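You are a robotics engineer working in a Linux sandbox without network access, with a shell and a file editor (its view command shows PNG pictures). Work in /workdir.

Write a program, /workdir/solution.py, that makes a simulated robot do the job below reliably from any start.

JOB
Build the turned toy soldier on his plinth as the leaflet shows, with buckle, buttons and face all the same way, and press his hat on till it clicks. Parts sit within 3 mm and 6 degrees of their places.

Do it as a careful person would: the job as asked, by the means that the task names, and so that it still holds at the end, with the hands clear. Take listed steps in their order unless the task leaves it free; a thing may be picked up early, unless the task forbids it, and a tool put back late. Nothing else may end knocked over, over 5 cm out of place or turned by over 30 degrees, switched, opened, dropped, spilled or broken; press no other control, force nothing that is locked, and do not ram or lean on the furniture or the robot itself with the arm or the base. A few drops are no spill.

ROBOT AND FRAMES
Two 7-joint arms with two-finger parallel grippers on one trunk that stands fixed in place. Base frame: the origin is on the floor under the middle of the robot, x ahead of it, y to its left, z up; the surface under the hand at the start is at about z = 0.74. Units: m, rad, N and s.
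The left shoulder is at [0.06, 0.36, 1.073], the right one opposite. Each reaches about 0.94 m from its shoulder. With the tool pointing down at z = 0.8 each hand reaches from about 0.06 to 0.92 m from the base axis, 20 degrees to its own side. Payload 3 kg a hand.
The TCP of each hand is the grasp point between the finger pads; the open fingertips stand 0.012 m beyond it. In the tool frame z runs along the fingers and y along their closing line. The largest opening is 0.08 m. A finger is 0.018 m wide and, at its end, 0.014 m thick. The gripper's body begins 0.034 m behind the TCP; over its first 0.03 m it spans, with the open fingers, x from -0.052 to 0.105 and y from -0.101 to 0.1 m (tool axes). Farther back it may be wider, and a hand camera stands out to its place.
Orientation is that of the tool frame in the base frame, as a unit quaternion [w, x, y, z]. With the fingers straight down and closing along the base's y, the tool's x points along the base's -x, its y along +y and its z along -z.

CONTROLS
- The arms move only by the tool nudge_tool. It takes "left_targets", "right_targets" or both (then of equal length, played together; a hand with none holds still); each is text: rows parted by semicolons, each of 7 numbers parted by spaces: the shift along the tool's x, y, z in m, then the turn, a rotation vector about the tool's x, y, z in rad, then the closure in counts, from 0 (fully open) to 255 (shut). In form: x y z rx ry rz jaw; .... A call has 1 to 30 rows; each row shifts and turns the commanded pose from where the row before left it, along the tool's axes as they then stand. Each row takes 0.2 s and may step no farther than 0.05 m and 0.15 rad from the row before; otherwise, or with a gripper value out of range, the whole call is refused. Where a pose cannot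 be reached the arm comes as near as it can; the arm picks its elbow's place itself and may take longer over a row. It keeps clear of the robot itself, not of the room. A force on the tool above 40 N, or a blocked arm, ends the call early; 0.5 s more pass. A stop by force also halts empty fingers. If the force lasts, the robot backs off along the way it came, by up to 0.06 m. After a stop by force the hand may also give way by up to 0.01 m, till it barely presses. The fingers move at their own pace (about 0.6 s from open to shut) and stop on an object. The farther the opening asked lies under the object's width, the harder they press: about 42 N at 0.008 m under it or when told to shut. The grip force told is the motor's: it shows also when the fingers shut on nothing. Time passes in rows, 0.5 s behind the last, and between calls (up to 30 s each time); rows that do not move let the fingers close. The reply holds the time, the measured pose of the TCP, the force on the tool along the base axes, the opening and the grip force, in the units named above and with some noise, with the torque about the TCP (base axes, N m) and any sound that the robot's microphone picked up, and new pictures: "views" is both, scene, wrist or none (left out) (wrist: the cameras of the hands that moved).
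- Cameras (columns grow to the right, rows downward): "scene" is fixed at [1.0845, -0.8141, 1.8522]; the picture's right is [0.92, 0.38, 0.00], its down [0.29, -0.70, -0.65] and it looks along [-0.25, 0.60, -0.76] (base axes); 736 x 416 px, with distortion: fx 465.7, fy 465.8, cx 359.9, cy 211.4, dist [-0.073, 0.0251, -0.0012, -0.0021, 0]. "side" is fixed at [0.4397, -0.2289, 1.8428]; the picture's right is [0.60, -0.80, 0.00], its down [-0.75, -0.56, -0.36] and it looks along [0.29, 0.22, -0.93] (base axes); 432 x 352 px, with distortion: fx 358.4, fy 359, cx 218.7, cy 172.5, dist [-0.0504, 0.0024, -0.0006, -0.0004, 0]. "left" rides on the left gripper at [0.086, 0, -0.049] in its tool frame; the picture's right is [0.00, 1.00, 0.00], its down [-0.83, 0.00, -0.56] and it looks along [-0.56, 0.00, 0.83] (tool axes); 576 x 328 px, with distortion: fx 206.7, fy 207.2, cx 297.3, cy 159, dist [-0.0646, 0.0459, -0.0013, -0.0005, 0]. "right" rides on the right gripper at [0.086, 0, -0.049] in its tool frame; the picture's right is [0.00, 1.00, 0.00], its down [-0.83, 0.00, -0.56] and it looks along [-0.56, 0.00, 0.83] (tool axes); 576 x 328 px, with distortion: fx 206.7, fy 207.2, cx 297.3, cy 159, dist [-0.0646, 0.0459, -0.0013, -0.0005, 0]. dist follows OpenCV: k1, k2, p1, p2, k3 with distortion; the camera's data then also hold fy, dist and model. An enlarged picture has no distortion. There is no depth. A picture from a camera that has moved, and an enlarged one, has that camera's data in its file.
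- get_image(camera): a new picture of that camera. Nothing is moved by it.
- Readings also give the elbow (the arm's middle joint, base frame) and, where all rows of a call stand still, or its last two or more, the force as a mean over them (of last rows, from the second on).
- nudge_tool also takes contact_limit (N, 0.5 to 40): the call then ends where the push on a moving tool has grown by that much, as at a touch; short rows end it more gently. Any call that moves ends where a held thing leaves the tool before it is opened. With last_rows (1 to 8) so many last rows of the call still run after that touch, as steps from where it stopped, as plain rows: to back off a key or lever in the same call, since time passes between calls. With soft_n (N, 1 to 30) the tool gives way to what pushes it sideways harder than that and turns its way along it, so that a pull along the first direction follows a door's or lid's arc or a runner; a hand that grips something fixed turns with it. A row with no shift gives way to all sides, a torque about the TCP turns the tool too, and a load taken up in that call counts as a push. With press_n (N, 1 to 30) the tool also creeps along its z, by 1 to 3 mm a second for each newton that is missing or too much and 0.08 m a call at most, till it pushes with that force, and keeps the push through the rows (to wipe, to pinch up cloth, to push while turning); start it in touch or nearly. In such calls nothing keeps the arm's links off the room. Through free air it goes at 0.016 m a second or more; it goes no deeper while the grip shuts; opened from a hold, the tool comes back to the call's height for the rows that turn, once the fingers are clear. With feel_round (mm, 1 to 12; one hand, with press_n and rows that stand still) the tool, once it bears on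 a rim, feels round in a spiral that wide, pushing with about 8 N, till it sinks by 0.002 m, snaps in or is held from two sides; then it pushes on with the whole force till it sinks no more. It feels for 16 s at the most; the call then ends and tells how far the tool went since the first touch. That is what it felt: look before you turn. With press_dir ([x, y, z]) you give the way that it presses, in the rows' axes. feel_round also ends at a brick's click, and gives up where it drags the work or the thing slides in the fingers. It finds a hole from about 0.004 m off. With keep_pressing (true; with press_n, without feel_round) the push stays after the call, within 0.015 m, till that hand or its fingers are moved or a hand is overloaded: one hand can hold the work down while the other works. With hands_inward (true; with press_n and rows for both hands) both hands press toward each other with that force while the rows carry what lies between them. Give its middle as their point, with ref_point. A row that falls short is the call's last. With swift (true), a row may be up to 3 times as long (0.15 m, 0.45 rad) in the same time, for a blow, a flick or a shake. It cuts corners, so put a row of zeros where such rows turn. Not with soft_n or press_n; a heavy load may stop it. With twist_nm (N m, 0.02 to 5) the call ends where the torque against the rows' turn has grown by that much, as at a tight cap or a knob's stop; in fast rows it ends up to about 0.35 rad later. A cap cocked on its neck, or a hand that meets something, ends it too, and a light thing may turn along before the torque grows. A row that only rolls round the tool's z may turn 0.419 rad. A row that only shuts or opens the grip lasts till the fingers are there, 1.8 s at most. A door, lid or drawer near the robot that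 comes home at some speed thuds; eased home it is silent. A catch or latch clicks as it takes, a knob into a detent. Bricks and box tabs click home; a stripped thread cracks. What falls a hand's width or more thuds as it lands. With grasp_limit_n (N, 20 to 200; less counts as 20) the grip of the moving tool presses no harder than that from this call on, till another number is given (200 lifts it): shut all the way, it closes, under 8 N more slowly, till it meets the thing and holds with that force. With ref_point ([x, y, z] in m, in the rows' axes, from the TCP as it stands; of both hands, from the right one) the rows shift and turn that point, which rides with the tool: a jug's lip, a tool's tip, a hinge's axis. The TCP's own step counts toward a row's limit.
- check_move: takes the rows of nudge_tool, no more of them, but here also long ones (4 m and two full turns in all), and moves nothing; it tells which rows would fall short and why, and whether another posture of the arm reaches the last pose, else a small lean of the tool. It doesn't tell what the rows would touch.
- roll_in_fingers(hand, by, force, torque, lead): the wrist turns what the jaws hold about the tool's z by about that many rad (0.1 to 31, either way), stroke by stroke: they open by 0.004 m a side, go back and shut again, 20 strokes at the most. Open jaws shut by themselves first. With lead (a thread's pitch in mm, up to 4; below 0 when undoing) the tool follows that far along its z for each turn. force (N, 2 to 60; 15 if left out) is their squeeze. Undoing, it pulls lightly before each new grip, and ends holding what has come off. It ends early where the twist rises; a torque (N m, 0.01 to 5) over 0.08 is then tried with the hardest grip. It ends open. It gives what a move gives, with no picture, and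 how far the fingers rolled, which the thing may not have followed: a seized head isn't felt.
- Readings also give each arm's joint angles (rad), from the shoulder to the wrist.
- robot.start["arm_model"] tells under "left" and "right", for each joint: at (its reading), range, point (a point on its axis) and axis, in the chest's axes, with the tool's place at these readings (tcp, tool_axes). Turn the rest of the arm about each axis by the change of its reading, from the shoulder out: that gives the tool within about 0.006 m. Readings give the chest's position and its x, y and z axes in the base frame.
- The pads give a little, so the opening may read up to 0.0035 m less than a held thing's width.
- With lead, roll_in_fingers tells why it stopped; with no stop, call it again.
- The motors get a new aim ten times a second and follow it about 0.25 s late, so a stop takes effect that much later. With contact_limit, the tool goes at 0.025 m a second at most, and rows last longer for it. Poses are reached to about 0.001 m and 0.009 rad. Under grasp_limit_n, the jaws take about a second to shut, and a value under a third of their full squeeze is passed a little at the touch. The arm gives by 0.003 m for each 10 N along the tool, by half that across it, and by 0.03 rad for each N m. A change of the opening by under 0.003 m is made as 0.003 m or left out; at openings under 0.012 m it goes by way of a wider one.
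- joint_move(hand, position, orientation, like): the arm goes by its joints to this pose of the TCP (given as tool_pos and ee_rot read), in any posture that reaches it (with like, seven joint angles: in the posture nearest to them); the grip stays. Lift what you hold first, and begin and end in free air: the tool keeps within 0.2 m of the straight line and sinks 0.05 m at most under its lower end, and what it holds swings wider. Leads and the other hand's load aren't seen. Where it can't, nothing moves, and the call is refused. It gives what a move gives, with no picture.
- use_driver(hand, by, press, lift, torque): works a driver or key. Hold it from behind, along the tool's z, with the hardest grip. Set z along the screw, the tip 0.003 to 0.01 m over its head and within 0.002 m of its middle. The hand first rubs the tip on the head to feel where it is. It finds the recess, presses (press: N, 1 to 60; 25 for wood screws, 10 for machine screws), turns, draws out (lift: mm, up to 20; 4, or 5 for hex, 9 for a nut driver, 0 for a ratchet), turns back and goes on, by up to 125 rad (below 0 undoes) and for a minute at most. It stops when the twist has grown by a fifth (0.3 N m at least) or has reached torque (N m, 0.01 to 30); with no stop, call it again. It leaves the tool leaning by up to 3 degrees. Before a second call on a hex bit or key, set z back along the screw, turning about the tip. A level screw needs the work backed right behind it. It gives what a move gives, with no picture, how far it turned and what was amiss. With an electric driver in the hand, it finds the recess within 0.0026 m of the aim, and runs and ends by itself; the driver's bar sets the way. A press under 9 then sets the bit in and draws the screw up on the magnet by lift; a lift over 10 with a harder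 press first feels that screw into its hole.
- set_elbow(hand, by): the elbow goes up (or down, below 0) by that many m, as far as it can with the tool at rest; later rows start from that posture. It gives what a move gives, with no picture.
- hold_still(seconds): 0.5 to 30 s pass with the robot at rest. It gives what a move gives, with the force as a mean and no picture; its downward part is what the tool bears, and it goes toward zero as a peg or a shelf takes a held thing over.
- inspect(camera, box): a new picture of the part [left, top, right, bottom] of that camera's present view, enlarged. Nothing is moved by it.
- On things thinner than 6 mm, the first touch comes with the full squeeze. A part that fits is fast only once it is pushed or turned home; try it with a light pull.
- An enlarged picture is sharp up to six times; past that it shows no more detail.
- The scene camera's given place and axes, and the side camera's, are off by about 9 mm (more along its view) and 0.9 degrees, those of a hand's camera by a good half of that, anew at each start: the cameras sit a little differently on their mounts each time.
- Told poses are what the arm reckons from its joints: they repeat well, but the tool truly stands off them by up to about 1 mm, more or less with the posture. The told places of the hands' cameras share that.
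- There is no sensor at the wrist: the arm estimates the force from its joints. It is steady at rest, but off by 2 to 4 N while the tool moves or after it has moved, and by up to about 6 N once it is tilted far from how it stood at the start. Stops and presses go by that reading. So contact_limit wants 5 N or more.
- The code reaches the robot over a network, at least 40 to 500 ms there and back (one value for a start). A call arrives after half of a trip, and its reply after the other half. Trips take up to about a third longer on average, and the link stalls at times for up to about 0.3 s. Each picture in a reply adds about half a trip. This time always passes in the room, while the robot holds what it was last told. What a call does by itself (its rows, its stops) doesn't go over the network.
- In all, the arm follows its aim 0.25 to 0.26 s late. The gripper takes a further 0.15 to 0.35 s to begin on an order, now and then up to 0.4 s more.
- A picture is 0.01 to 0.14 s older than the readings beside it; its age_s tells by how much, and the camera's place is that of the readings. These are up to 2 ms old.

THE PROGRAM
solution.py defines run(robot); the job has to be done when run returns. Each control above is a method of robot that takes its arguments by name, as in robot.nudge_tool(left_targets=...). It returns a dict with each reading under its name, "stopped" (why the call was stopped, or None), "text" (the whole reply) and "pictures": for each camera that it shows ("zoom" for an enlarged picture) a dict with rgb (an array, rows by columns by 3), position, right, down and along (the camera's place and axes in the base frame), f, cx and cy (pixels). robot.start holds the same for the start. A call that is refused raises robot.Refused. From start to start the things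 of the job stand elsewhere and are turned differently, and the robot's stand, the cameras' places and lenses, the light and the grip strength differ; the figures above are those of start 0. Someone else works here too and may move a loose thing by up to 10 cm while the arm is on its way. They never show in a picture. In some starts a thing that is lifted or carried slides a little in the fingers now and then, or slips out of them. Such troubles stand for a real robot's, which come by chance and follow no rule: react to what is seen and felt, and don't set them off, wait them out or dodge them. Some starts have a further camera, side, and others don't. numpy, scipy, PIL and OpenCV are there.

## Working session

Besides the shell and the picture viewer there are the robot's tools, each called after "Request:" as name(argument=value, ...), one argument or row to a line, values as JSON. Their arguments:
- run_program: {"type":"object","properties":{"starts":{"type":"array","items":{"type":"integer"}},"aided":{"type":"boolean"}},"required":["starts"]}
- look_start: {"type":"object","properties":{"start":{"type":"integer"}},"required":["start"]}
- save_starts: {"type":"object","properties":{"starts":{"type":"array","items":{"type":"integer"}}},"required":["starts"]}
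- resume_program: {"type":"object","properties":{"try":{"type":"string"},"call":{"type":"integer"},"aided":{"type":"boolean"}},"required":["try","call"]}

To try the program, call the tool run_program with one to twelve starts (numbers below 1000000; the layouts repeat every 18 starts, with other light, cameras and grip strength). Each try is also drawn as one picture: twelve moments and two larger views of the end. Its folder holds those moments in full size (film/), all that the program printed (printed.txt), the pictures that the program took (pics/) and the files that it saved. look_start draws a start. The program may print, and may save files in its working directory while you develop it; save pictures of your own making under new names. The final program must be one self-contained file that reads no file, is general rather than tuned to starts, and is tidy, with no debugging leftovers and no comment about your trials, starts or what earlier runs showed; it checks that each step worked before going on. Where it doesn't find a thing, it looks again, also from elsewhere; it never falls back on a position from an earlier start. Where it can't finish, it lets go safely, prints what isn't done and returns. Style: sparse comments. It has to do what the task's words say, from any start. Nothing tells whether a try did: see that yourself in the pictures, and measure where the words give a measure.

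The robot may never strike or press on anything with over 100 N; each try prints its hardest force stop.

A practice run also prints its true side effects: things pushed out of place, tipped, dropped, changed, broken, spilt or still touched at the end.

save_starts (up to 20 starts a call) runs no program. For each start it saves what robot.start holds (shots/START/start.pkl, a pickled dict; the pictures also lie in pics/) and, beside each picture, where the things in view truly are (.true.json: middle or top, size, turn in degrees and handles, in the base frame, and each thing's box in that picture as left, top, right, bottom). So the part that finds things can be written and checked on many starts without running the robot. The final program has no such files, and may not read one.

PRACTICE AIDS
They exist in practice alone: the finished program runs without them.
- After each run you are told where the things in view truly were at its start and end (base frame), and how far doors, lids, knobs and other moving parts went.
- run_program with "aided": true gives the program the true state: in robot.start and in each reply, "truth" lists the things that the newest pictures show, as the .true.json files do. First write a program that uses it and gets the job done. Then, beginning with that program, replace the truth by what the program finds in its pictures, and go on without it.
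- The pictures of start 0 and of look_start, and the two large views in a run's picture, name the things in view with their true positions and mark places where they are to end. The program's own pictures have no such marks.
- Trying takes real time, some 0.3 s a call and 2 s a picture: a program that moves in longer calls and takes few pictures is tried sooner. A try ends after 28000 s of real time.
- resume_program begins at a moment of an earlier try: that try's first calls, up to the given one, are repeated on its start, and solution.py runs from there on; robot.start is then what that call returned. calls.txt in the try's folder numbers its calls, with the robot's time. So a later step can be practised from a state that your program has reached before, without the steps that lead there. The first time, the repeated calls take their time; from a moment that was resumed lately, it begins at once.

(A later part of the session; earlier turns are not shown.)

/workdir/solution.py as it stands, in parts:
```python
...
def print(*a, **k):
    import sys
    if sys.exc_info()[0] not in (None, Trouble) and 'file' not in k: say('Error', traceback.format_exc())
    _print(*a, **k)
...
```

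```bash
cd /workdir && cat mk.sh && ./mk.sh final && wc solution.py && cat solution.py | head -400
```

```text
#!/bin/bash
cd /workdir; for f in src/*.py; do cat $f; echo; echo; done > solution.py; [ "$1" = final ] || cat dbg.py >> solution.py; python3 -m py_compile solution.py
  2215  14036 111952 solution.py
"""Builds the toy soldier: finds each part with the hand cameras, sets it on its pegs, and looks whether it sits."""
import contextlib
import itertools
import re
from dataclasses import dataclass
from functools import cached_property, lru_cache, partial

import cv2
import numpy as np
from scipy.sparse.csgraph import dijkstra
from scipy.spatial.transform import Rotation

MM = 0.001
DEG = np.pi / 180
UP = np.array([0.0, 0.0, 1.0])


# ---------------------------------------------------------------- poses

def unit(v):
    return v / np.maximum(np.linalg.norm(v, axis=-1, keepdims=True), 1e-12)


def rot(vec):
    return Rotation.from_rotvec(vec).as_matrix()


def rotvec(R):
    return Rotation.from_matrix(R).as_rotvec()


def rot_x(a):
    return rot([a, 0, 0])


def rot_y(a):
    return rot([0, a, 0])


def rot_z(a):
    return rot([0, 0, a])


def squared(M):
    u, _, v = np.linalg.svd(M)
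    return u @ v


def pose(p=(0, 0, 0), R=None):
    T = np.eye(4)
    T[:3, 3] = p
    if R is not None:
        T[:3, :3] = R
    return T


def inv(T):
    return pose(-T[:3, :3].T @ T[:3, 3], T[:3, :3].T)


def apply(T, points):
    return np.asarray(points) @ T[:3, :3].T + T[:3, 3]


def shifted(T, by):
    return pose(T[:3, 3] + by, T[:3, :3])


def heading(v):
    return np.arctan2(v[1], v[0])


def wrap(a):
    return (a + np.pi) % (2 * np.pi) - np.pi


def angle_between(a, b):
    return np.arccos(np.clip(unit(a) @ unit(b), -1, 1))


def swing(a, b):
    """The shortest turn that takes direction a to direction b."""
    axis = np.cross(a, b)
    if np.linalg.norm(axis) < 1e-9:
        axis = np.cross(a, [0.6, 0.8, 0.1])
    return rot(unit(axis) * angle_between(a, b))


# ---------------------------------------------------------------- shapes

WOOD, MAT, RED, BLUE, GOLD, WHITE, BLACK, SKIN, DOWEL, BROWN, STEEL = range(11)


class Solid:
    """A profile of (radius, height, paint) in mm, swept round a point, a line or a rectangle."""

    def __init__(self, profile, at=(0, 0, 0), core=(0, 0), sides=48, turn=None):
        profile = np.array(profile, float)
        self.r, self.z = profile[:, 0] * MM, profile[:, 1] * MM
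        self.paint = profile[:, 2].astype(int)
        self.core = np.array(core) * MM
        self.frame = pose(np.array(at) * MM, turn)
        self.sides = sides

    def distance(self, points):
        p = (points - self.frame[:3, 3]) @ self.frame[:3, :3]
        dx, dy, z = abs(p[..., 0]) - self.core[0], abs(p[..., 1]) - self.core[1], p[..., 2]
        out = np.hypot(np.maximum(dx, 0), np.maximum(dy, 0)) + np.minimum(np.maximum(dx, dy), 0)
        out -= np.interp(z, self.z, self.r)
        up = np.maximum(self.z[0] - z, z - self.z[-1])
        return np.hypot(np.maximum(out, 0), np.maximum(up, 0)) + np.minimum(np.maximum(out, up), 0)

    def mesh(self):
        """Edges (ends, the normals of the faces beside them, crispness) and spots on the faces."""
        a = (np.arange(self.sides) + 0.5) * 2 * np.pi / self.sides
        round_ = np.c_[np.cos(a), np.sin(a)] * (1 + np.pi ** 2 / 3 / self.sides ** 2)
        outline = self.r[:, None, None] * round_ + np.sign(round_) * self.core
        v = np.dstack([outline, np.repeat(self.z[:, None], self.sides, 1)])
        w = np.roll(v, -1, 1)
        walls = unit(np.cross(w[1:] - v[:-1], v[1:] - w[:-1]))
        cap = np.tile(UP, (1, self.sides, 1))
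        faces = np.concatenate([-cap, walls, cap])
        paint = np.r_[self.paint[0], self.paint]
        rings = (v, w, faces[:-1], faces[1:], np.repeat((paint[:-1] != paint[1:])[:, None], self.sides, 1))
        seams = (v[:-1], v[1:], np.roll(walls, 1, 1), walls, np.zeros(walls.shape[:2], bool))
        p, q, n, m = (np.concatenate([x, y]).reshape(-1, 3) for x, y in zip(rings[:4], seams[:4]))
        painted = np.concatenate([rings[4], seams[4]]).ravel()
        crisp = np.where(painted, 1.0, 0.5 * ((n * m).sum(1) < 0.82))

        spots = []
        for k in range(len(self.z) - 1):
            rows = max(1, int(np.hypot(self.z[k + 1] - self.z[k], self.r[k + 1] - self.r[k]) / 0.004))
            for s in (np.arange(rows) + 0.5) / rows:
                for t in (0.5,) if self.sides > 4 and not self.core.any() else np.linspace(0.05, 0.95, 9):
                    mix = [v[j] * (1 - t) + w[j] * t for j in (k, k + 1)]
                    area = np.linalg.norm(np.cross(w[k + 1] - v[k], v[k + 1] - w[k]), axis=1) / 2 / rows
                    area = area if self.sides > 4 and not self.core.any() else area / 9
                    spots.append(np.c_[mix[0] * (1 - s) + mix[1] * s, walls[k], area, 0 * area + self.paint[k]])
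        half = self.core + self.r.max()
        step = max(0.002, np.sqrt(half[0] * half[1]) / 7)
        grid = np.array([(x, y, 0) for x in np.arange(step / 2 - half[0], half[0], step)
                         for y in np.arange(step / 2 - half[1], half[1], step)]).reshape(-1, 3)
        for k, way in ((0, -1), (-1, 1)):
            gap = np.linalg.norm(np.maximum(abs(grid[:, :2]) - self.core, 0), axis=1)
            g = grid[gap <= self.r[k]] + self.z[k] * UP
            spots.append(np.c_[g, np.tile([0, 0, way, step ** 2, self.paint[k]], (len(g), 1))])
        spots = np.concatenate(spots)
        R = self.frame[:3, :3].T
        spots[:, :3], spots[:, 3:6] = apply(self.frame, spots[:, :3]), spots[:, 3:6] @ R
        return np.c_[apply(self.frame, p), apply(self.frame, q), n @ R, m @ R, crisp], spots


def box(low, high, paint):
    low, high = np.array(low, float), np.array(high, float)
    mid = (low + high) / 2
    return Solid([(0.01, low[2], paint), (0.01, high[2], paint)], (*mid[:2], 0), (high - mid)[:2], sides=4)


def ball(at, r, paint):
    a = np.linspace(0.1, np.pi - 0.1, 9)
    return Solid([(r * np.sin(t), -r * np.cos(t), paint) for t in a], at, sides=16)


def peg(x, y, r, z0, z1, chamfer=1.0):
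    return Solid([(r, z0, DOWEL), (r, z1 - chamfer, DOWEL), (r - chamfer, z1, DOWEL)], (x, y, 0), sides=24)


def turned(paint, *profile, **options):
    """A solid from (radius, height) pairs; a third entry changes the paint from there on."""
    rows = []
    for r, z, *new in profile:
        paint = new[0] if new else paint
        rows.append((r, z, paint))
    return Solid(rows, **options)


def hole(x, y, z, r):
    return [((x, y, z), (0, 0, 1), r, None), ((x, y, 0), (0, 0, -1), r, None)]


def daub(x, y, z, r, paint):
    return (x, y, z), unit(np.array([x, y, 0.0])), r, paint


class Shape:
    """Solids, and round marks on them as (middle, normal, radius, paint), in mm."""

    def __init__(self, solids, marks=()):
        self.solids = solids
        edges, spots = map(list, zip(*(s.mesh() for s in solids)))
        spots = np.concatenate(spots)
        spots = spots[self.distance(spots[:, :3] + spots[:, 3:6] * 0.3 * MM) > 0]
        a = np.linspace(0, 2 * np.pi, 25)
        for middle, normal, r, paint in marks:
            ring = (middle + r * np.c_[np.cos(a), np.sin(a), 0 * a] @ swing(UP, np.array(normal)).T) * MM
            edges.append(np.c_[ring[:-1], ring[1:], np.tile([*normal, *normal, 1], (24, 1))])
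            spots = spots[np.linalg.norm(spots[:, :3] / MM - middle, axis=1) > r + 0.5]
            if paint is not None:
                spots = np.r_[spots, [np.r_[np.array(middle) * MM, normal, np.pi * (r * MM) ** 2, paint]]]
        self.edges, self.spots = np.concatenate(edges), spots
        ends = self.edges[:, :3]
        self.middle = (ends.min(0) + ends.max(0)) / 2
        self.size = np.linalg.norm(ends - self.middle, axis=1).max()
        self.height = ends[:, 2].max()

    @cached_property
    def corners(self):
        """Points a few millimetres apart along the sharp edges."""
        sharp = self.edges[self.edges[:, 12] > 0]
        points = np.concatenate([np.linspace(e[:3], e[3:6], int(np.linalg.norm(e[3:6] - e[:3]) / 0.005) + 1) for e in sharp])
        return points[np.unique(np.round(points / 0.004), axis=0, return_index=True)[1]]

    def distance(self, points):
        return np.min([s.distance(points) for s in self.solids], axis=0)


# ---------------------------------------------------------------- the toy and its surroundings

# A part's frame has its origin in the middle of its underside; the soldier faces along -y.
SIDES = (1, -1)
BRAIDS = ((24.9, 7.9), (25.75, 17.5), (26.3, 27.3))
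SHAPES = {
    "plinth": Shape([turned(BROWN, (54.8, 0), (54.9, 8.3), (52.6, 10.2), (50.5, 15.3), (45.7, 21.3))]
                    + [peg(13.5 * s, 0, 4, 21.3, 93.8) for s in SIDES]),
    "boot": Shape([turned(BLACK, (11.3, 0), (12.1, 0.6), (12.1, 6.1), (10.4, 10.4), (11, 21.7, GOLD), (12.2, 22),
                          (12.2, 25.5), (11.5, 26.1, BLACK), (11.49, 26.11))], hole(0, 0, 26.1, 5.4)),
    "leg": Shape([turned(WHITE, (9.75, 0), (10.42, 0.6), (11.25, 10.2), (11.42, 17), (11.25, 23.8), (10.42, 33.4),
                         (9.75, 34))],
                 hole(0, 0, 34, 5.4)),
    "skirt": Shape([turned(GOLD, (27.9, 0), (27.95, 2.6, RED), (28, 7.8), (24.05, 17.7))]
                   + [peg(0, 12 * s, 3, 17.7, 38.7) for s in SIDES], hole(13.5, 0, 17.7, 4.4) + hole(-13.5, 0, 17.7, 4.4)),
    "belt": Shape([turned(BLACK, (23.5, 0), (24.35, 0.7), (24.45, 8.2), (23.65, 9)),
                   box((-7, -25.7, 0.7), (7, -23.4, 8.3), GOLD)], hole(0, 12, 9, 3.4) + hole(0, -12, 9, 3.4)),
    "chest": Shape([turned(RED, (23.4, 0), (24.5, 7.9), (25.7, 20), (26.1, 31.7), (25.6, 37.3), (22.7, 41.6))]
                   + [peg(12 * s, 0, 3, 41.6, 50.2) for s in SIDES]
                   + [turned(GOLD, (2.95, r - 1.5), (2.95, r + 0.2), (2, r + 1.6), (1, r + 2.1), at=(0, 0, z), sides=16,
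                             turn=rot_z(22 * s * DEG) @ rot_x(np.pi / 2)) for s in SIDES for r, z in BRAIDS]
                   + [turned(WHITE, (1.4, -8), (1.4, 8), at=(0, 0.85 - r, z), sides=16, turn=rot_y(np.pi / 2))
                      for r, z in BRAIDS]),
    "yoke": Shape([turned(BLUE, (13.9, 0), (14, 9), core=(34.7, 0)), peg(0, 0, 4, 9, 23, 1.2)],
                  [mark for s in SIDES for mark in hole(12 * s, 0, 9, 3.35) + hole(36.5 * s, 0, 9, 6.8)]),
    "arm": Shape([turned(WHITE, (6.35, 10.3), (6.35, 15.9, RED), (6.35, 59.7), sides=32),
                  turned(GOLD, (10.45, 59.7), (10.45, 68.1), (7.2, 72.2), sides=32), ball((0, 0, 5.8), 5.85, SKIN)]),
    "head": Shape([turned(GOLD, (16.9, 0), (17, 3.4, SKIN), (19, 6.9), (19.6, 18), (18.85, 33.4)), peg(0, 0, 4, 33.4, 49.4, 1.2),
                   turned(SKIN, (2.8, 18.5), (2.3, 22.3), (1.2, 23.6), at=(0, 0, 20.5), sides=16, turn=rot_x(np.pi / 2))],
                  [mark for s in SIDES for mark in (daub(6.4 * s, -18.5, 24.3, 2.7, WHITE),
                                                    daub(6.4 * s, -18.6, 24.3, 1.6, BLACK), daub(11 * s, -16.4, 18, 3, RED))]),
    "brim": Shape([turned(BLACK, (25.15, 0), (25.9, 0.8), (25.9, 3.9), (24.9, 4.9))], hole(0, 0, 4.9, 5.4)),
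    "hat": Shape([turned(GOLD, (19.1, 0), (19.1, 5.6), (18.7, 5.95, BLUE), (21.2, 32.6), (20.4, 33.4))], hole(0, 0, 33.4, 4.2)),
    "plume": Shape([turned(WHITE, (5.5, 14.5), (7.85, 20.6), (7.9, 28), (5.9, 34.3), (3.2, 37.2), (1.8, 38.5), sides=24),
                    turned(GOLD, (5.8, 11.4), (5.8, 14.5), sides=24), turned(DOWEL, (2.1, 0), (3, 0.6), (3, 11.4), sides=16)]),
    "body board": Shape([box((-129.7, -124.7, 0), (129.7, 124.7, 8.5), WOOD), box((-126, -121, 8.5), (126, 121, 9), MAT)]),
    "head board": Shape([box((-139.7, -134.7, 0), (139.7, 134.7, 8.5), WOOD), box((-136, -131, 8.5), (136, 131, 9), MAT),
                         box((79, -10, 9), (111, 110, 37), DOWEL), box((81, -89, 9), (109, -61, 21), DOWEL),
                         turned(DOWEL, (14.2, 9), (14.2, 16), at=(-75, -85, 0), sides=24)]),
    "leaflet": Shape([turned(WHITE, (0.01, -3), (0.01, 0), at=(84, 0, 124), core=(150, 212), sides=4, turn=rot_y(-56 * DEG))]),
}


@dataclass
class Kind:
    paint: int
    fold: int  # in how many turns about its axis it looks the same; 0 for all
    bands: list  # from and to which height the fingers may take it, and its width there; the first is for building
    steady: float = 0  # the tilt from which it surely falls back upright; all tilts are in degrees
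    tilts: tuple = (0,)  # as it is laid out
    fallen: tuple = ()


KINDS = {
    "plinth": Kind(BROWN, 2, []),
    "boot": Kind(BLACK, 0, [(19, 25.5, 24.4)], 30, (0, 90), (180,)),
    "leg": Kind(WHITE, 0, [(10, 24, 22.8)], 20, (0, 90)),
    "skirt": Kind(RED, 2, [(0.3, 7.8, 56)], 50, fallen=(114, 135)),
    "belt": Kind(BLACK, 1, [(0.7, 8.2, 48.9)], 60, fallen=(90,)),
    "chest": Kind(RED, 1, [(22, 37, 52.2)], 30, fallen=(86, 156)),
    "yoke": Kind(BLUE, 2, [(12.5, 21.8, 8)], 50, fallen=(90, 129)),
    "arm": Kind(RED, 0, [(59.7, 68.1, 20.9), (38, 50, 12.7), (26, 38, 12.7), (14, 26, 12.7), (4, 8, 11.7)],
                0, (85,), (180,)),
    "head": Kind(SKIN, 1, [(11, 28, 39.2)], 30, fallen=(89, 135)),
    "brim": Kind(BLACK, 0, [(0.8, 3.9, 51.8)], 60),
    "hat": Kind(BLUE, 0, [(26, 32.6, 42.4)], 30, fallen=(87, 180)),
    "plume": Kind(WHITE, 0, [(20.6, 28, 15.8)], 0, (0, 85)),
}
LOOKALIKES = (("plinth",), ("skirt", "chest"), ("yoke", "hat"), ("brim", "belt"), ("head",), ("arm",), ("boot",),
              ("leg", "plume"))


@dataclass
class Step:
    """A part, the part whose pegs or hole guide it, its seat on that part, and the way in to the seat (mm)."""
    kind: str
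    guide: str
    seat: tuple
    depth: float


STEPS = ([Step("boot", "plinth", (13.5 * s, 0, 21.3), 72.5) for s in SIDES]
         + [Step("leg", "plinth", (13.5 * s, 0, 47.4), 46.4) for s in SIDES]
         + [Step("skirt", "plinth", (0, 0, 81.4), 12.4), Step("belt", "skirt", (0, 0, 17.7), 21),
            Step("chest", "skirt", (0, 0, 27.1), 11.6), Step("yoke", "chest", (0, 0, 41.8), 8.4)]
         + [Step("arm", "yoke", (36.5 * s, 0, -50.7), 59.7) for s in SIDES]
         + [Step("head", "yoke", (0, 0, 9.6), 13.4), Step("brim", "head", (0, 0, 33.7), 15.7),
            Step("hat", "head", (0, 0, 39.3), 10.1), Step("plume", "hat", (0, 0, 22), 11.4)])

TABLE = 0.74
TABLE_FRONT = 0.5
WIDEST = 0.08
CLEARANCE = 0.0012
ELBOW_STRAIGHTEST = 0.45
DOWN = np.diag([-1.0, 1.0, -1.0])
CAMERA_PITCH = 0.598
MOUNT = pose((0.0859, 0, -0.049), rot_y(-CAMERA_PITCH) @ rot_z(np.pi / 2))
SQUEEZE = 35
MOST_TRIES = 14
ANY_TILT = range(0, 181, 20)
TURNS_IN_HAND = np.array([(0, 0, 0)] + [s * np.array(turn) for s in SIDES for turn in (
    (0, 6, 0), (0, 13, 0), (0, 22, 0), (5, 0, 0), (12, 0, 0), (0, 0, 5), (0, 0, 12))]) * DEG
AIMS = np.array([(0, 0), (0, 0), (1.2, 0), (-1.2, 0), (0, 1.2), (0, -1.2)]) * MM
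STATIONS = ((0.58, 1.13, 27, 0.0), (0.65, 1.14, 19, 0.05), (0.52, 1.14, 34, -0.04))
RACK = Shape(SHAPES["head board"].solids[2:4])
FLAT = ("body board", "head board")

# The straight edges of a finger that its camera sees, from the pad's face, in mm.
FINGER_EDGES = np.array([(8.63, 14.42, 7, 8.77, 14.44, -4.5), (8.72, 9.52, 7.5, 8.92, 9.45, -4.5),
                         (7.77, 13, 10.32, 7.28, 1, 10.44), (-8.43, 7, -6.08, -6.97, 1.3, -6.67),
                         (7.5, 8.08, -6.21, -7, 8.09, -6.23), (9.06, 16.08, -6.96, 10.42, 24.22, -21.09),
                         (10.4, 25.39, -23.44, 10.46, 25.38, -29.94)]) * MM

# For each paint, beside the table's wood: coolness, pinkness and log brightness, then their spreads.
PAINTS = np.array([(0, 0, 0, 0.04, 0.025, 0.4), (0.51, 0.03, -0.3, 0.04, 0.025, 0.35), (-0.65, 1.05, -0.5, 0.3, 0.25, 0.5),
                   (1.15, 0.28, -0.55, 0.3, 0.1, 0.5), (-0.55, -0.5, -0.15, 0.3, 0.22, 0.5), (0.42, 0.09, 0.35, 0.08, 0.035, 0.4),
                   (0.5, 0.14, -0.8, 0.06, 0.04, 0.55), (0.08, 0.1, 0.2, 0.09, 0.035, 0.45), (-0.04, 0, -0.2, 0.12, 0.06, 0.5),
                   (-0.02, 0.15, -0.6, 0.13, 0.04, 0.35)], np.float32)


# ---------------------------------------------------------------- pictures

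class View:
    """An undistorted picture, its camera's pose, and the things known to stand in the way."""

    def __init__(self, rgb, f, centre, camera, blockers=(), wood=None, tool=None):
        self.rgb, self.f, self.centre, self.camera = rgb, f, np.array(centre), camera
        self.blockers, self.wood, self.tool = list(blockers), wood, tool
        self.smooth = cv2.GaussianBlur(rgb.astype(np.float32), (0, 0), 0.7)
        self.fields = {}

    def behind(self, things):
        """The same view with these things in the way as well."""
        return View(self.rgb, self.f, self.centre, self.camera, self.blockers + [(t.shape, t.T) for t in things], self.wood)

    def project(self, points):
        p = (points - self.camera[:3, 3]) @ self.camera[:3, :3]
        return self.centre + self.f * p[..., :2] / np.maximum(p[..., 2:], 1e-3)

    def scale(self, point):
        """Pixels for each metre at the point."""
        return self.f / max((point - self.camera[:3, 3]) @ self.camera[:3, 2], 0.02)

    def slopes(self, points, normal):
        """How fast each point's image moves along its normal as the point moves."""
        p = (points - self.camera[:3, 3]) @ self.camera[:3, :3]
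        return self.f / p[:, 2:] * np.c_[normal, -(normal * p[:, :2]).sum(1) / p[:, 2]] @ self.camera[:3, :3].T

    def tints(self):
        r, g, b = np.moveaxis(np.log(cv2.GaussianBlur(self.smooth, (0, 0), 0.6) + 6), -1, 0)
        return np.dstack([b - r, r + b - 2 * g, (r + g + b) / 3])

    @cached_property
    def paints(self):
        """For each paint and pixel: how likely that paint is, beside the likeliest."""
        tints = self.tints() - self.wood
        odds = np.array([(1 + (((tints - p[:3]) / p[3:]) ** 2).sum(2) / 8) ** -5 / p[3:].prod() ** 0.7 for p in PAINTS])
        return np.sqrt(odds / odds.max(0)).astype(np.float16)

    def edge_field(self, tolerance):
        """For eight directions: how clear an edge lies within so many pixels."""
        if tolerance not in self.fields:
            dx, dy = (cv2.Sobel(self.smooth, -1, k, 1 - k) / 8 for k in (1, 0))
            angles = np.arange(8) * np.pi / 8
            strength = np.array([contrast(dx * np.cos(a) + dy * np.sin(a), self.smooth) for a in angles], np.float32)
            clear = strength ** 2 / (1 + strength ** 2) * (strength > 0.9 * strength.max(0))
            disc = cv2.getStructuringElement(cv2.MORPH_ELLIPSE, (2 * tolerance + 1,) * 2)
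            field = np.array([cv2.GaussianBlur(cv2.dilate(c, disc), (0, 0), 0.5 * tolerance) for c in clear])
            field[:, (0, -1)] = field[:, :, (0, -1)] = 0.3
            self.fields[tolerance] = field.astype(np.float16)
        return self.fields[tolerance]

    def inside(self, uv, margin=2):
        h, w = self.rgb.shape[:2]
        return (uv[..., 0] > margin) & (uv[..., 0] < w - 1 - margin) & (uv[..., 1] > margin) & (uv[..., 1] < h - 1 - margin)


def contrast(change, colour):
    """A change of colour, measured by the faintest that counts as an edge."""
    grey = change.mean(-1)
    return np.sqrt(grey ** 2 + 2 * ((change - grey[..., None]) ** 2).sum(-1)) / (0.03 * colour.mean(-1) + 1.5)


def sample(image, uv):
```

```bash
cd /workdir && awk 'length>130' solution.py | wc -l; grep -n -i -E "start [0-9]|trial|debug|pickle|open\(|imwrite|truth|harness|fake|TODO" solution.py; python3 -c "
import solution; print('ok')"; sed -n 1560,1900p solution.py
```

```text
0
ok
            for grips, (low, high, _) in zip(families, kind.bands):
                pivot = apply(thing.T, (low + high) / 2 * MM * UP)
                turned_by = [turned_about(thing.T, pivot, rot_z(s * skew * DEG)) for s in (0.5, 1)]
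                opening = grips.width / np.cos(skew * DEG) + 0.022 * abs(np.tan(skew * DEG)) + 0.007
                if opening < WIDEST and room.gap(spread(np.array(turned_by), thing.shape.spots[:, :3]), [thing]).min() > -leeway:
                    yield grips, turned_by[1], opening


def plan_shift(hand, thing, builder):
    """A move to a free place where the builder can take the thing well."""
    spots = list(free_spots(hand.room, thing, {hand, builder}))
    for (grips, held, opening), spot in itertools.product(rough_holds(hand.room, thing), spots):
        plan = plan_move(hand, thing, grips, partial(put_downs, thing, spot, builder, False), 0.03, held, opening)
        if plan:
            return plan
    return None


def plan_unload(hand, builder):
    thing = Thing(hand.load.kind, hand.tcp @ hand.load.T)
    for spot in free_spots(hand.room, thing, {hand, builder}):
        plan = plan_onward(hand, partial(put_downs, thing, spot, builder, True), 0.03)
        if plan:
            return plan
    raise Trouble(f"no place to set the {thing.kind} down")


def centred(lying, grip):
    """How a part will sit in the tool once the fingers have shut on its sides: midway and square to them."""
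    axis, point = lying[:3, 2], apply(lying, grip[2, 3] * UP)
    return shifted(turned_about(lying, point, swing(axis, axis * (1, 0, 1))), (0, -point[1], 0))


def side_views(hand, tool, point):
    """Two poses of the tool, near the given one and turned alike, from which the point shows well and from two sides."""
    probes = point + lattice((0.016, 0.016, 0), 0.016) - 0.004 * UP
    blockers = [(fingers_shape(round(hand.width / MM)), np.eye(4)), (hand.load.shape, hand.load.T)]
    best = (0.0, [tool])
    for pitch in (0, 20, -20, 40, -40):
        tools = np.array([shifted(tool @ pose(R=rot_y(pitch * DEG)), shift + 0.03 * UP)
                          for shift in lattice((0.06, 0.06, 0.015), 0.03)])
        q, reached = hand.chain.solve(tools, np.tile(hand.q, (len(tools), 1)), 12)
        worth = 1.0 * (reached & hand.free(q) & hand.free((q + hand.q) / 2))
        for k in np.flatnonzero(worth):
            local = apply(inv(tools[k]), probes)
            seen = apply(inv(hand.mount), local)
            shown = (abs(seen[:, :2]) < seen[:, 2:] * (1.0, 0.62)).all(1)
            for shape, T in blockers:
                shown &= ~hidden(local, hand.mount[:3, 3], shape, T, 1 * MM)
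            worth[k] = shown.mean() * 0.15 / np.linalg.norm(seen, axis=1).mean()
        sights = unit((tools @ hand.mount)[:, :3, 3] - point)
        pairs = np.outer(worth, worth) * np.minimum(np.linalg.norm(sights[:, None] - sights, axis=-1) + 0.01, 0.7)
        best = max(best, (pairs.max(), tools[list(np.unravel_index(pairs.argmax(), pairs.shape))]), key=lambda b: b[0])
        if best[0] > 0.15:
            break
    return best[1]


# ---------------------------------------------------------------- the job

def measure(thing, views, doubt, slack=0.2 * MM, axes=np.eye(3), first=2.0):
    """Fits the thing's outline closely; gives its pose and the share of the outline that was found."""
    reaches = np.array([first, 1.2, 0.8, 0.5, 0.4]) * MM
    return fit([thing.shape] * len(views), thing.T, views, doubt, reaches, slack, axes)


def nudged(thing, views, extent, axes=np.eye(3), step=0.001):
    """The thing, shifted to where its outline agrees best with the views."""
    shifts = lattice(extent, step) @ axes.T
    score = likeness(thing.shape, thing.T, views, 0.8 * step, shifts, 120 if thing.kind in KINDS else 400)
    return Thing(thing.kind, shifted(thing.T, shifts[(score - 5 * np.linalg.norm(shifts, axis=1)).argmax()]), shape=thing.shape)


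def in_sight(thing, view):
    return len(outline(view, thing.shape, thing.T, 200)[0]) > 30


def surprise(thing, T):
    """How much more of its outline must be found before such a slide of the thing is believed."""
    shift, turn = apply(T, thing.shape.middle) - thing.middle, rotvec((inv(thing.T) @ T)[:3, :3])
    return (shift @ shift) / 0.03 ** 2 + (turn @ turn) / (80 * DEG) ** 2


def measure_held(held, view, usual):
    """Measures a load; where less than the usual share is found, tries how it may have slid or turned in the fingers."""
    axes, pivot = view.tool[:3, :3], view.tool[:3, 3]
    T, share = measure(held, [view], [0.0004, 0.0003, 0.0004, 0.015, 0.012, 0.015], 0.02 * MM, axes, 1.5)
    start, needed = held.T, share + 0.06
    for _ in range(3 if share < 0.9 * usual else 0):
        for turn in TURNS_IN_HAND:
            guess = nudged(Thing(held.kind, turned_about(start, pivot, rot(axes @ turn))), [view], (0.01, 0, 0.01), axes)
            other, more = measure(guess, [view], [0.003, 0.0004, 0.003, 0.03, 0.1, 0.03], 0.02 * MM, axes)
            if more - surprise(held, other) > needed:
                T, share, needed = other, more, more - surprise(held, other) + 0.01
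        if T is start or share > min(0.6, 0.9 * usual):
            break
        start = T
    start, needed = T, share + 0.05
    for spin in (4, -4, 9, -9, 14, -14) if KINDS[held.kind].fold and share < 0.85 else ():
        guess = Thing(held.kind, start @ pose(R=rot_z(spin * DEG)))
        other, more = measure(guess, [view], [0.001, 0.0003, 0.001, 0.03, 0.03, 0.06], 0.02 * MM, axes, 1.5)
        if more > needed:
            T, share, needed = other, more, more
    return T, share


def measure_spin(thing, views):
    """How far a built part has turned about its own axis, and the share of its outline that was found."""
    guesses = [Thing(thing.kind, thing.T @ pose(R=rot_z(spin * DEG))) for spin in range(-20, 21, 4)]
    T, share = max((measure(g, views, [0.001] * 3 + [0.01, 0.01, 0.06], first=1.5) for g in guesses), key=lambda fit: fit[1])
    return heading((inv(thing.T) @ T)[:3, 0]), share


def seat_error(thing, seat):
    """How far the part is from its seat: sideways, in height, and in its turn."""
    off = inv(seat) @ thing.T
    turn = np.arccos(np.clip(abs(off[2, 2]), 0, 1))
    if KINDS[thing.kind].fold:
        turn = min(np.linalg.norm(rotvec((inv(T) @ thing.T)[:3, :3])) for T in spins(thing.kind, seat))
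    shift = apply(off, thing.shape.middle) - thing.shape.middle
    return np.hypot(*shift[:2]), shift[2], turn


class Job:
    def __init__(self, robot):
        self.room, self.tried = Room(), []
        self.hands = [Hand(robot, name, self.room) for name in ("left", "right")]
        self.done, self.surveys, self.presses, self.looks = 0, 0, 0, 0
        self.clicked, self.facing, self.doubtful = False, False, False

    def use(self, hand):
        for other in self.hands:
            if other is not hand:
                other.park()

    def stack(self):
        return [t for t in self.room.things if t.built]

    def built(self, kind):
        return next(t for t in self.stack() if t.kind == kind)

    def loose(self):
        return [t for t in self.room.things if t.kind in KINDS and not t.built]

    def seat(self, step):
        T = self.built(step.guide).T @ pose(np.array(step.seat) * MM)
        if step.kind == "head":  # the play of the pegs lets the shoulders stand a little askew to the buckle
            T[:3, :3] = squared(T[:3, :3] + self.built("belt").T[:3, :3])
        return T

    def nearest_hand(self, thing):
        return min(self.hands, key=lambda hand: np.linalg.norm(hand.chain.shoulder - thing.middle))

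    def builder(self, hand):
        """This hand if the plinth lies within its easy reach, else the nearer one."""
        plinth = self.built("plinth")
        return hand if np.linalg.norm((hand.chain.shoulder - plinth.middle)[:2]) < 0.78 else self.nearest_hand(plinth)

    # ---- looking over the table

    def prepare(self):
        for hand, other in zip(self.hands, self.hands[::-1]):
            hand.park()
            other.partner = arm_balls(hand.chain, hand.q[None])[0][0]
        for hand in self.hands:
            self.use(hand)
            self.calibrate(hand)

    def calibrate(self, hand):
        """Finds how the camera sits on the hand, from its view of the fingers."""
        hand.travel(hand.viewpoint(np.array([0.55, 0.2 * hand.side, 1.05]), 0.0, 0.0, 0.05))
        views, widths = [], []
        for width, sides in ((0.016, (0,)), (WIDEST, SIDES)):
            hand.open_to(width)
            for side in sides:
                views.append(hand.snap(apply(hand.tcp, [0, side * (width / 2 + 0.012), -0.003]), 0.026))
                widths.append(hand.width)
        hand.mount, share = true_mount(views, widths)
        if share < 0.5:
            raise Trouble(f"the {hand.name} camera does not show the fingers well")

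    def scan(self):
        """Enlarged and whole pictures of the table, each time from other places."""
        x, z, lean, aside = STATIONS[self.surveys % len(STATIONS)]
        self.surveys += 1
        tiles, wides = [], []
        for hand in sorted(self.hands, key=lambda h: h.parked):
            self.use(hand)
            hand.open_to(WIDEST)
            for y, columns in ((0.11 + aside, (0,)), (0.33, SIDES)):
                hand.travel(hand.viewpoint(np.array([x, y * hand.side, z]), 0.0, 0.0, lean * DEG))
                if not self.stack():
                    wides.append(hand.picture(skip=self.room.things))
                    hand.wood = wides[-1].wood = table_tint(wides[-1]) if hand.wood is None else hand.wood
                for column, top in itertools.product(columns, (4, 108)):
                    left = hand.lens["cx"] + 95 * column - 112
                    tiles.append(hand.picture([left, top, left + 224, top + 127], self.room.things))
        return tiles, wides

    def survey(self):
        """Finds the table, the leaflet and the boards; gives the views to look for the parts in."""
        room, (tiles, wides) = self.room, self.scan()
        if wides:
            room.top = find_top(wides)
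            room.wall, room.brink = room.top[:, 1].max() - 0.012, room.top[:, 1].min() - 0.1
            room.things = [refitted(find_leaflet(wides), tiles)]
        boards = [refitted(t, tiles) for t in room.things + find_boards(wides or tiles) if t.kind in FLAT]
        best = {t.kind: t for t in sorted(boards, key=lambda t: t.score)}
        room.things = [t for t in room.things if t.kind not in FLAT] + list(best.values())
        for view in tiles:
            view.blockers += room.blockers(self.stack() + self.loose())
        return tiles

    def find_plinth(self, views):
        room, stack = self.room, self.stack()
        if stack and still_there(as_one(stack), views):
            return
        room.things = [t for t in room.things if not t.built]
        missing = ["plinth"]
        find_parts(views, room, missing)
        found = None if missing else room.things.pop()
        room.things += stack
        if found is None:
            raise Trouble("the plinth is not to be seen")
        place = np.r_[found.T[:2, 3], TABLE]
        if not stack:
            yaw = heading(found.T[:3, 0]) + np.pi * (found.T[0, 1] < 0)
            room.things.append(Thing("plinth", pose(place, rot_z(yaw)), built=True, berth=0.0))
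            return
        whole, near = as_one(stack), views_of(place + 0.05 * UP, 0.03, views)
        turns = [pose(place, rot_z(yaw * DEG)) @ pose(-stack[0].T[:3, 3]) for yaw in range(-180, 180, 10)]
        shifts = lattice((0.004,) * 3, 0.002)
        scores = [likeness(whole.shape, T, near, 1.5 * MM, shifts, 500).max() + 0.01 * T[0, 0] for T in turns]
        self.shift_stack(turns[np.argmax(scores)])

    def check_stack(self):
        """Looks at the built parts from the top down, and forgets those that have come off."""
        hand, stack = self.nearest_hand(self.built("plinth")), self.stack()
        self.use(hand)
        for done in range(self.done, -1, -1):
            part, views = stack[done], []
            for _ in range(2):
                views.append(hand.look_at(part, views, (45, 58), skip=stack))
                seen = [view.behind(stack[:done]) for view in views]
                if likeness(part.shape, part.T, seen, 1.5 * MM, lattice((0.006, 0.006, 0.003), 0.0015)).max() > 0.25:
                    self.room.things = [t for t in self.room.things if t not in stack[done + 1:]]
                    self.done = done
                    return
        raise Trouble("the plinth is not to be seen")

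    def take_stock(self, views):
        """Forgets the parts that are no longer where they were, and looks for all that are missing."""
        wanted = [step.kind for step in STEPS[self.done:]]
        for thing in self.loose():
            if thing.kind in wanted and (thing.T[2, 3] > TABLE + 0.03 or still_there(thing, views)):
                wanted.remove(thing.kind)
            else:
                self.room.things.remove(thing)
        find_parts(views, self.room, wanted, fallen=self.surveys > 1)
        if self.surveys > 1 and wanted:
            find_parts(views, self.room, wanted, anyhow=True)

    def shift_stack(self, change):
        for thing in self.stack():
            thing.T = change @ thing.T

    def locate_stack(self, views, shown, extent, extra=(), least=0.35):
        """Moves the built parts, as one piece, to where the views have those shown; tells whether they were found."""
        whole = nudged(as_one(self.stack() + list(extra), shown), views, extent)
        change, share = measure(whole, views, [0.003, 0.003, 0.001, 0.002, 0.002, 0.04], 0.1 * MM)
        if share > least:
            self.shift_stack(change)
        return share > least

    # ---- taking a part

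    def study(self, hand, thing):
        """Looks closely at a loose part, and at those beside it, from several sides."""
        self.use(hand)
        hand.open_to(WIDEST)
        views, wides = [], []
        racks = [t for t in self.room.things if t.kind == "head board" and RACK.distance(apply(inv(t.T), thing.middle)) < 0.06]
        others = {t: [] for t in self.loose() if t is not thing and t.berth > 0.001
                  and np.linalg.norm(t.middle - thing.middle) < t.shape.size + thing.shape.size + 0.025}
        for front in (False, False, True)[:3 if KINDS[thing.kind].fold == 1 else 2]:
            views.append(hand.look_at(thing, views, front=front))
            found = pin_down(thing, views)
            if found.score < 0.25:
                self.room.things.remove(thing)
                raise Trouble(f"the {thing.kind} is not where it was")
            thing.T, thing.score, thing.berth = found.T, found.score, 0.001
            for other, seen in others.items():
                seen.append(hand.snap(other.middle, other.shape.size + 0.012, [other]))
            wides += [hand.snap(thing.middle, 0.08, racks) for _ in racks]
        for board in racks:
            found = refitted(board, wides)
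            board.T = found.T if found.score > 0.45 else board.T
        for other, seen in others.items():
            found = pin_down(other, seen)
            if found.score > 0.4:
                other.T, other.berth = found.T, 0.001
        for t in (thing, *others):
            sunk = self.room.gap(apply(t.T, t.shape.edges[:, :3]), [u for u in self.room.things if u.kind not in FLAT]).min()
            t.T = shifted(t.T, -sunk * UP * (abs(sunk) < 0.003))

    def grasp(self, thing, plan):
        hand = plan.hand
        self.use(hand)
        self.tried = [thing.T @ plan.take, plan.end @ plan.grip]
        hand.opening = plan.opening
        hand.open_to(plan.opening)
        hand.travel(backed(thing.T @ plan.take, 0.05), plan.postures[0])
        views = []
        for close in (False, True):
            if close:
                self.close_in(hand, thing.T @ plan.take)
            view = hand.snap(thing.middle, thing.shape.size + 0.006, [thing])
            if in_sight(thing, view):
                views.append(view)
                T, share = measure(thing, views, [0.001] * 3 + [0.01] * 3, 0.1 * MM)
                if share < 0.4:
                    T, share = measure(nudged(thing, views, (0.004, 0.004, 0)), views, [0.001] * 3 + [0.02] * 3, 0.1 * MM)
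                if min(share, measure(Thing(thing.kind, T), [view], [0.0005] * 3 + [0.005] * 3)[1]) < 0.4:
                    raise Trouble(f"the {thing.kind} has moved")
                thing.T = T
        lying = inv(hand.tcp) @ thing.T @ plan.take @ inv(plan.grip)
        hand.open_to(0.0, grasp_limit_n=SQUEEZE)
        if not -0.005 < hand.width - plan.grips.width < 0.003 + (plan.opening - plan.grips.opening):
            raise Trouble(f"the fingers missed the {thing.kind}")
        self.room.things.remove(thing)
        hand.load = Thing(thing.kind, inv(plan.grip) if plan.rough else centred(lying, plan.grip), score=0.0)
        hand.held, hand.opening, hand.snapped = hand.width, plan.grips.opening, False

    def close_in(self, hand, goal):
        """The last stretch toward a part, with a light touch."""
        hand.move(backed(goal, 0.02), step=0.005, contact_limit=9)
        hand.home_in(backed(goal, 0.02))
        stopped = hand.glide(shifted(backed(goal, 0.006), hand.aim[:3, 3] - hand.tcp[:3, 3]), step=0.003, contact_limit=7)
        if not stopped:
            stopped = hand.glide(shifted(hand.aim, goal[:3, 3] - hand.tcp[:3, 3]), step=0.0012, contact_limit=7)
        if stopped and np.linalg.norm(goal[:3, 3] - hand.tcp[:3, 3]) > 0.003:
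```

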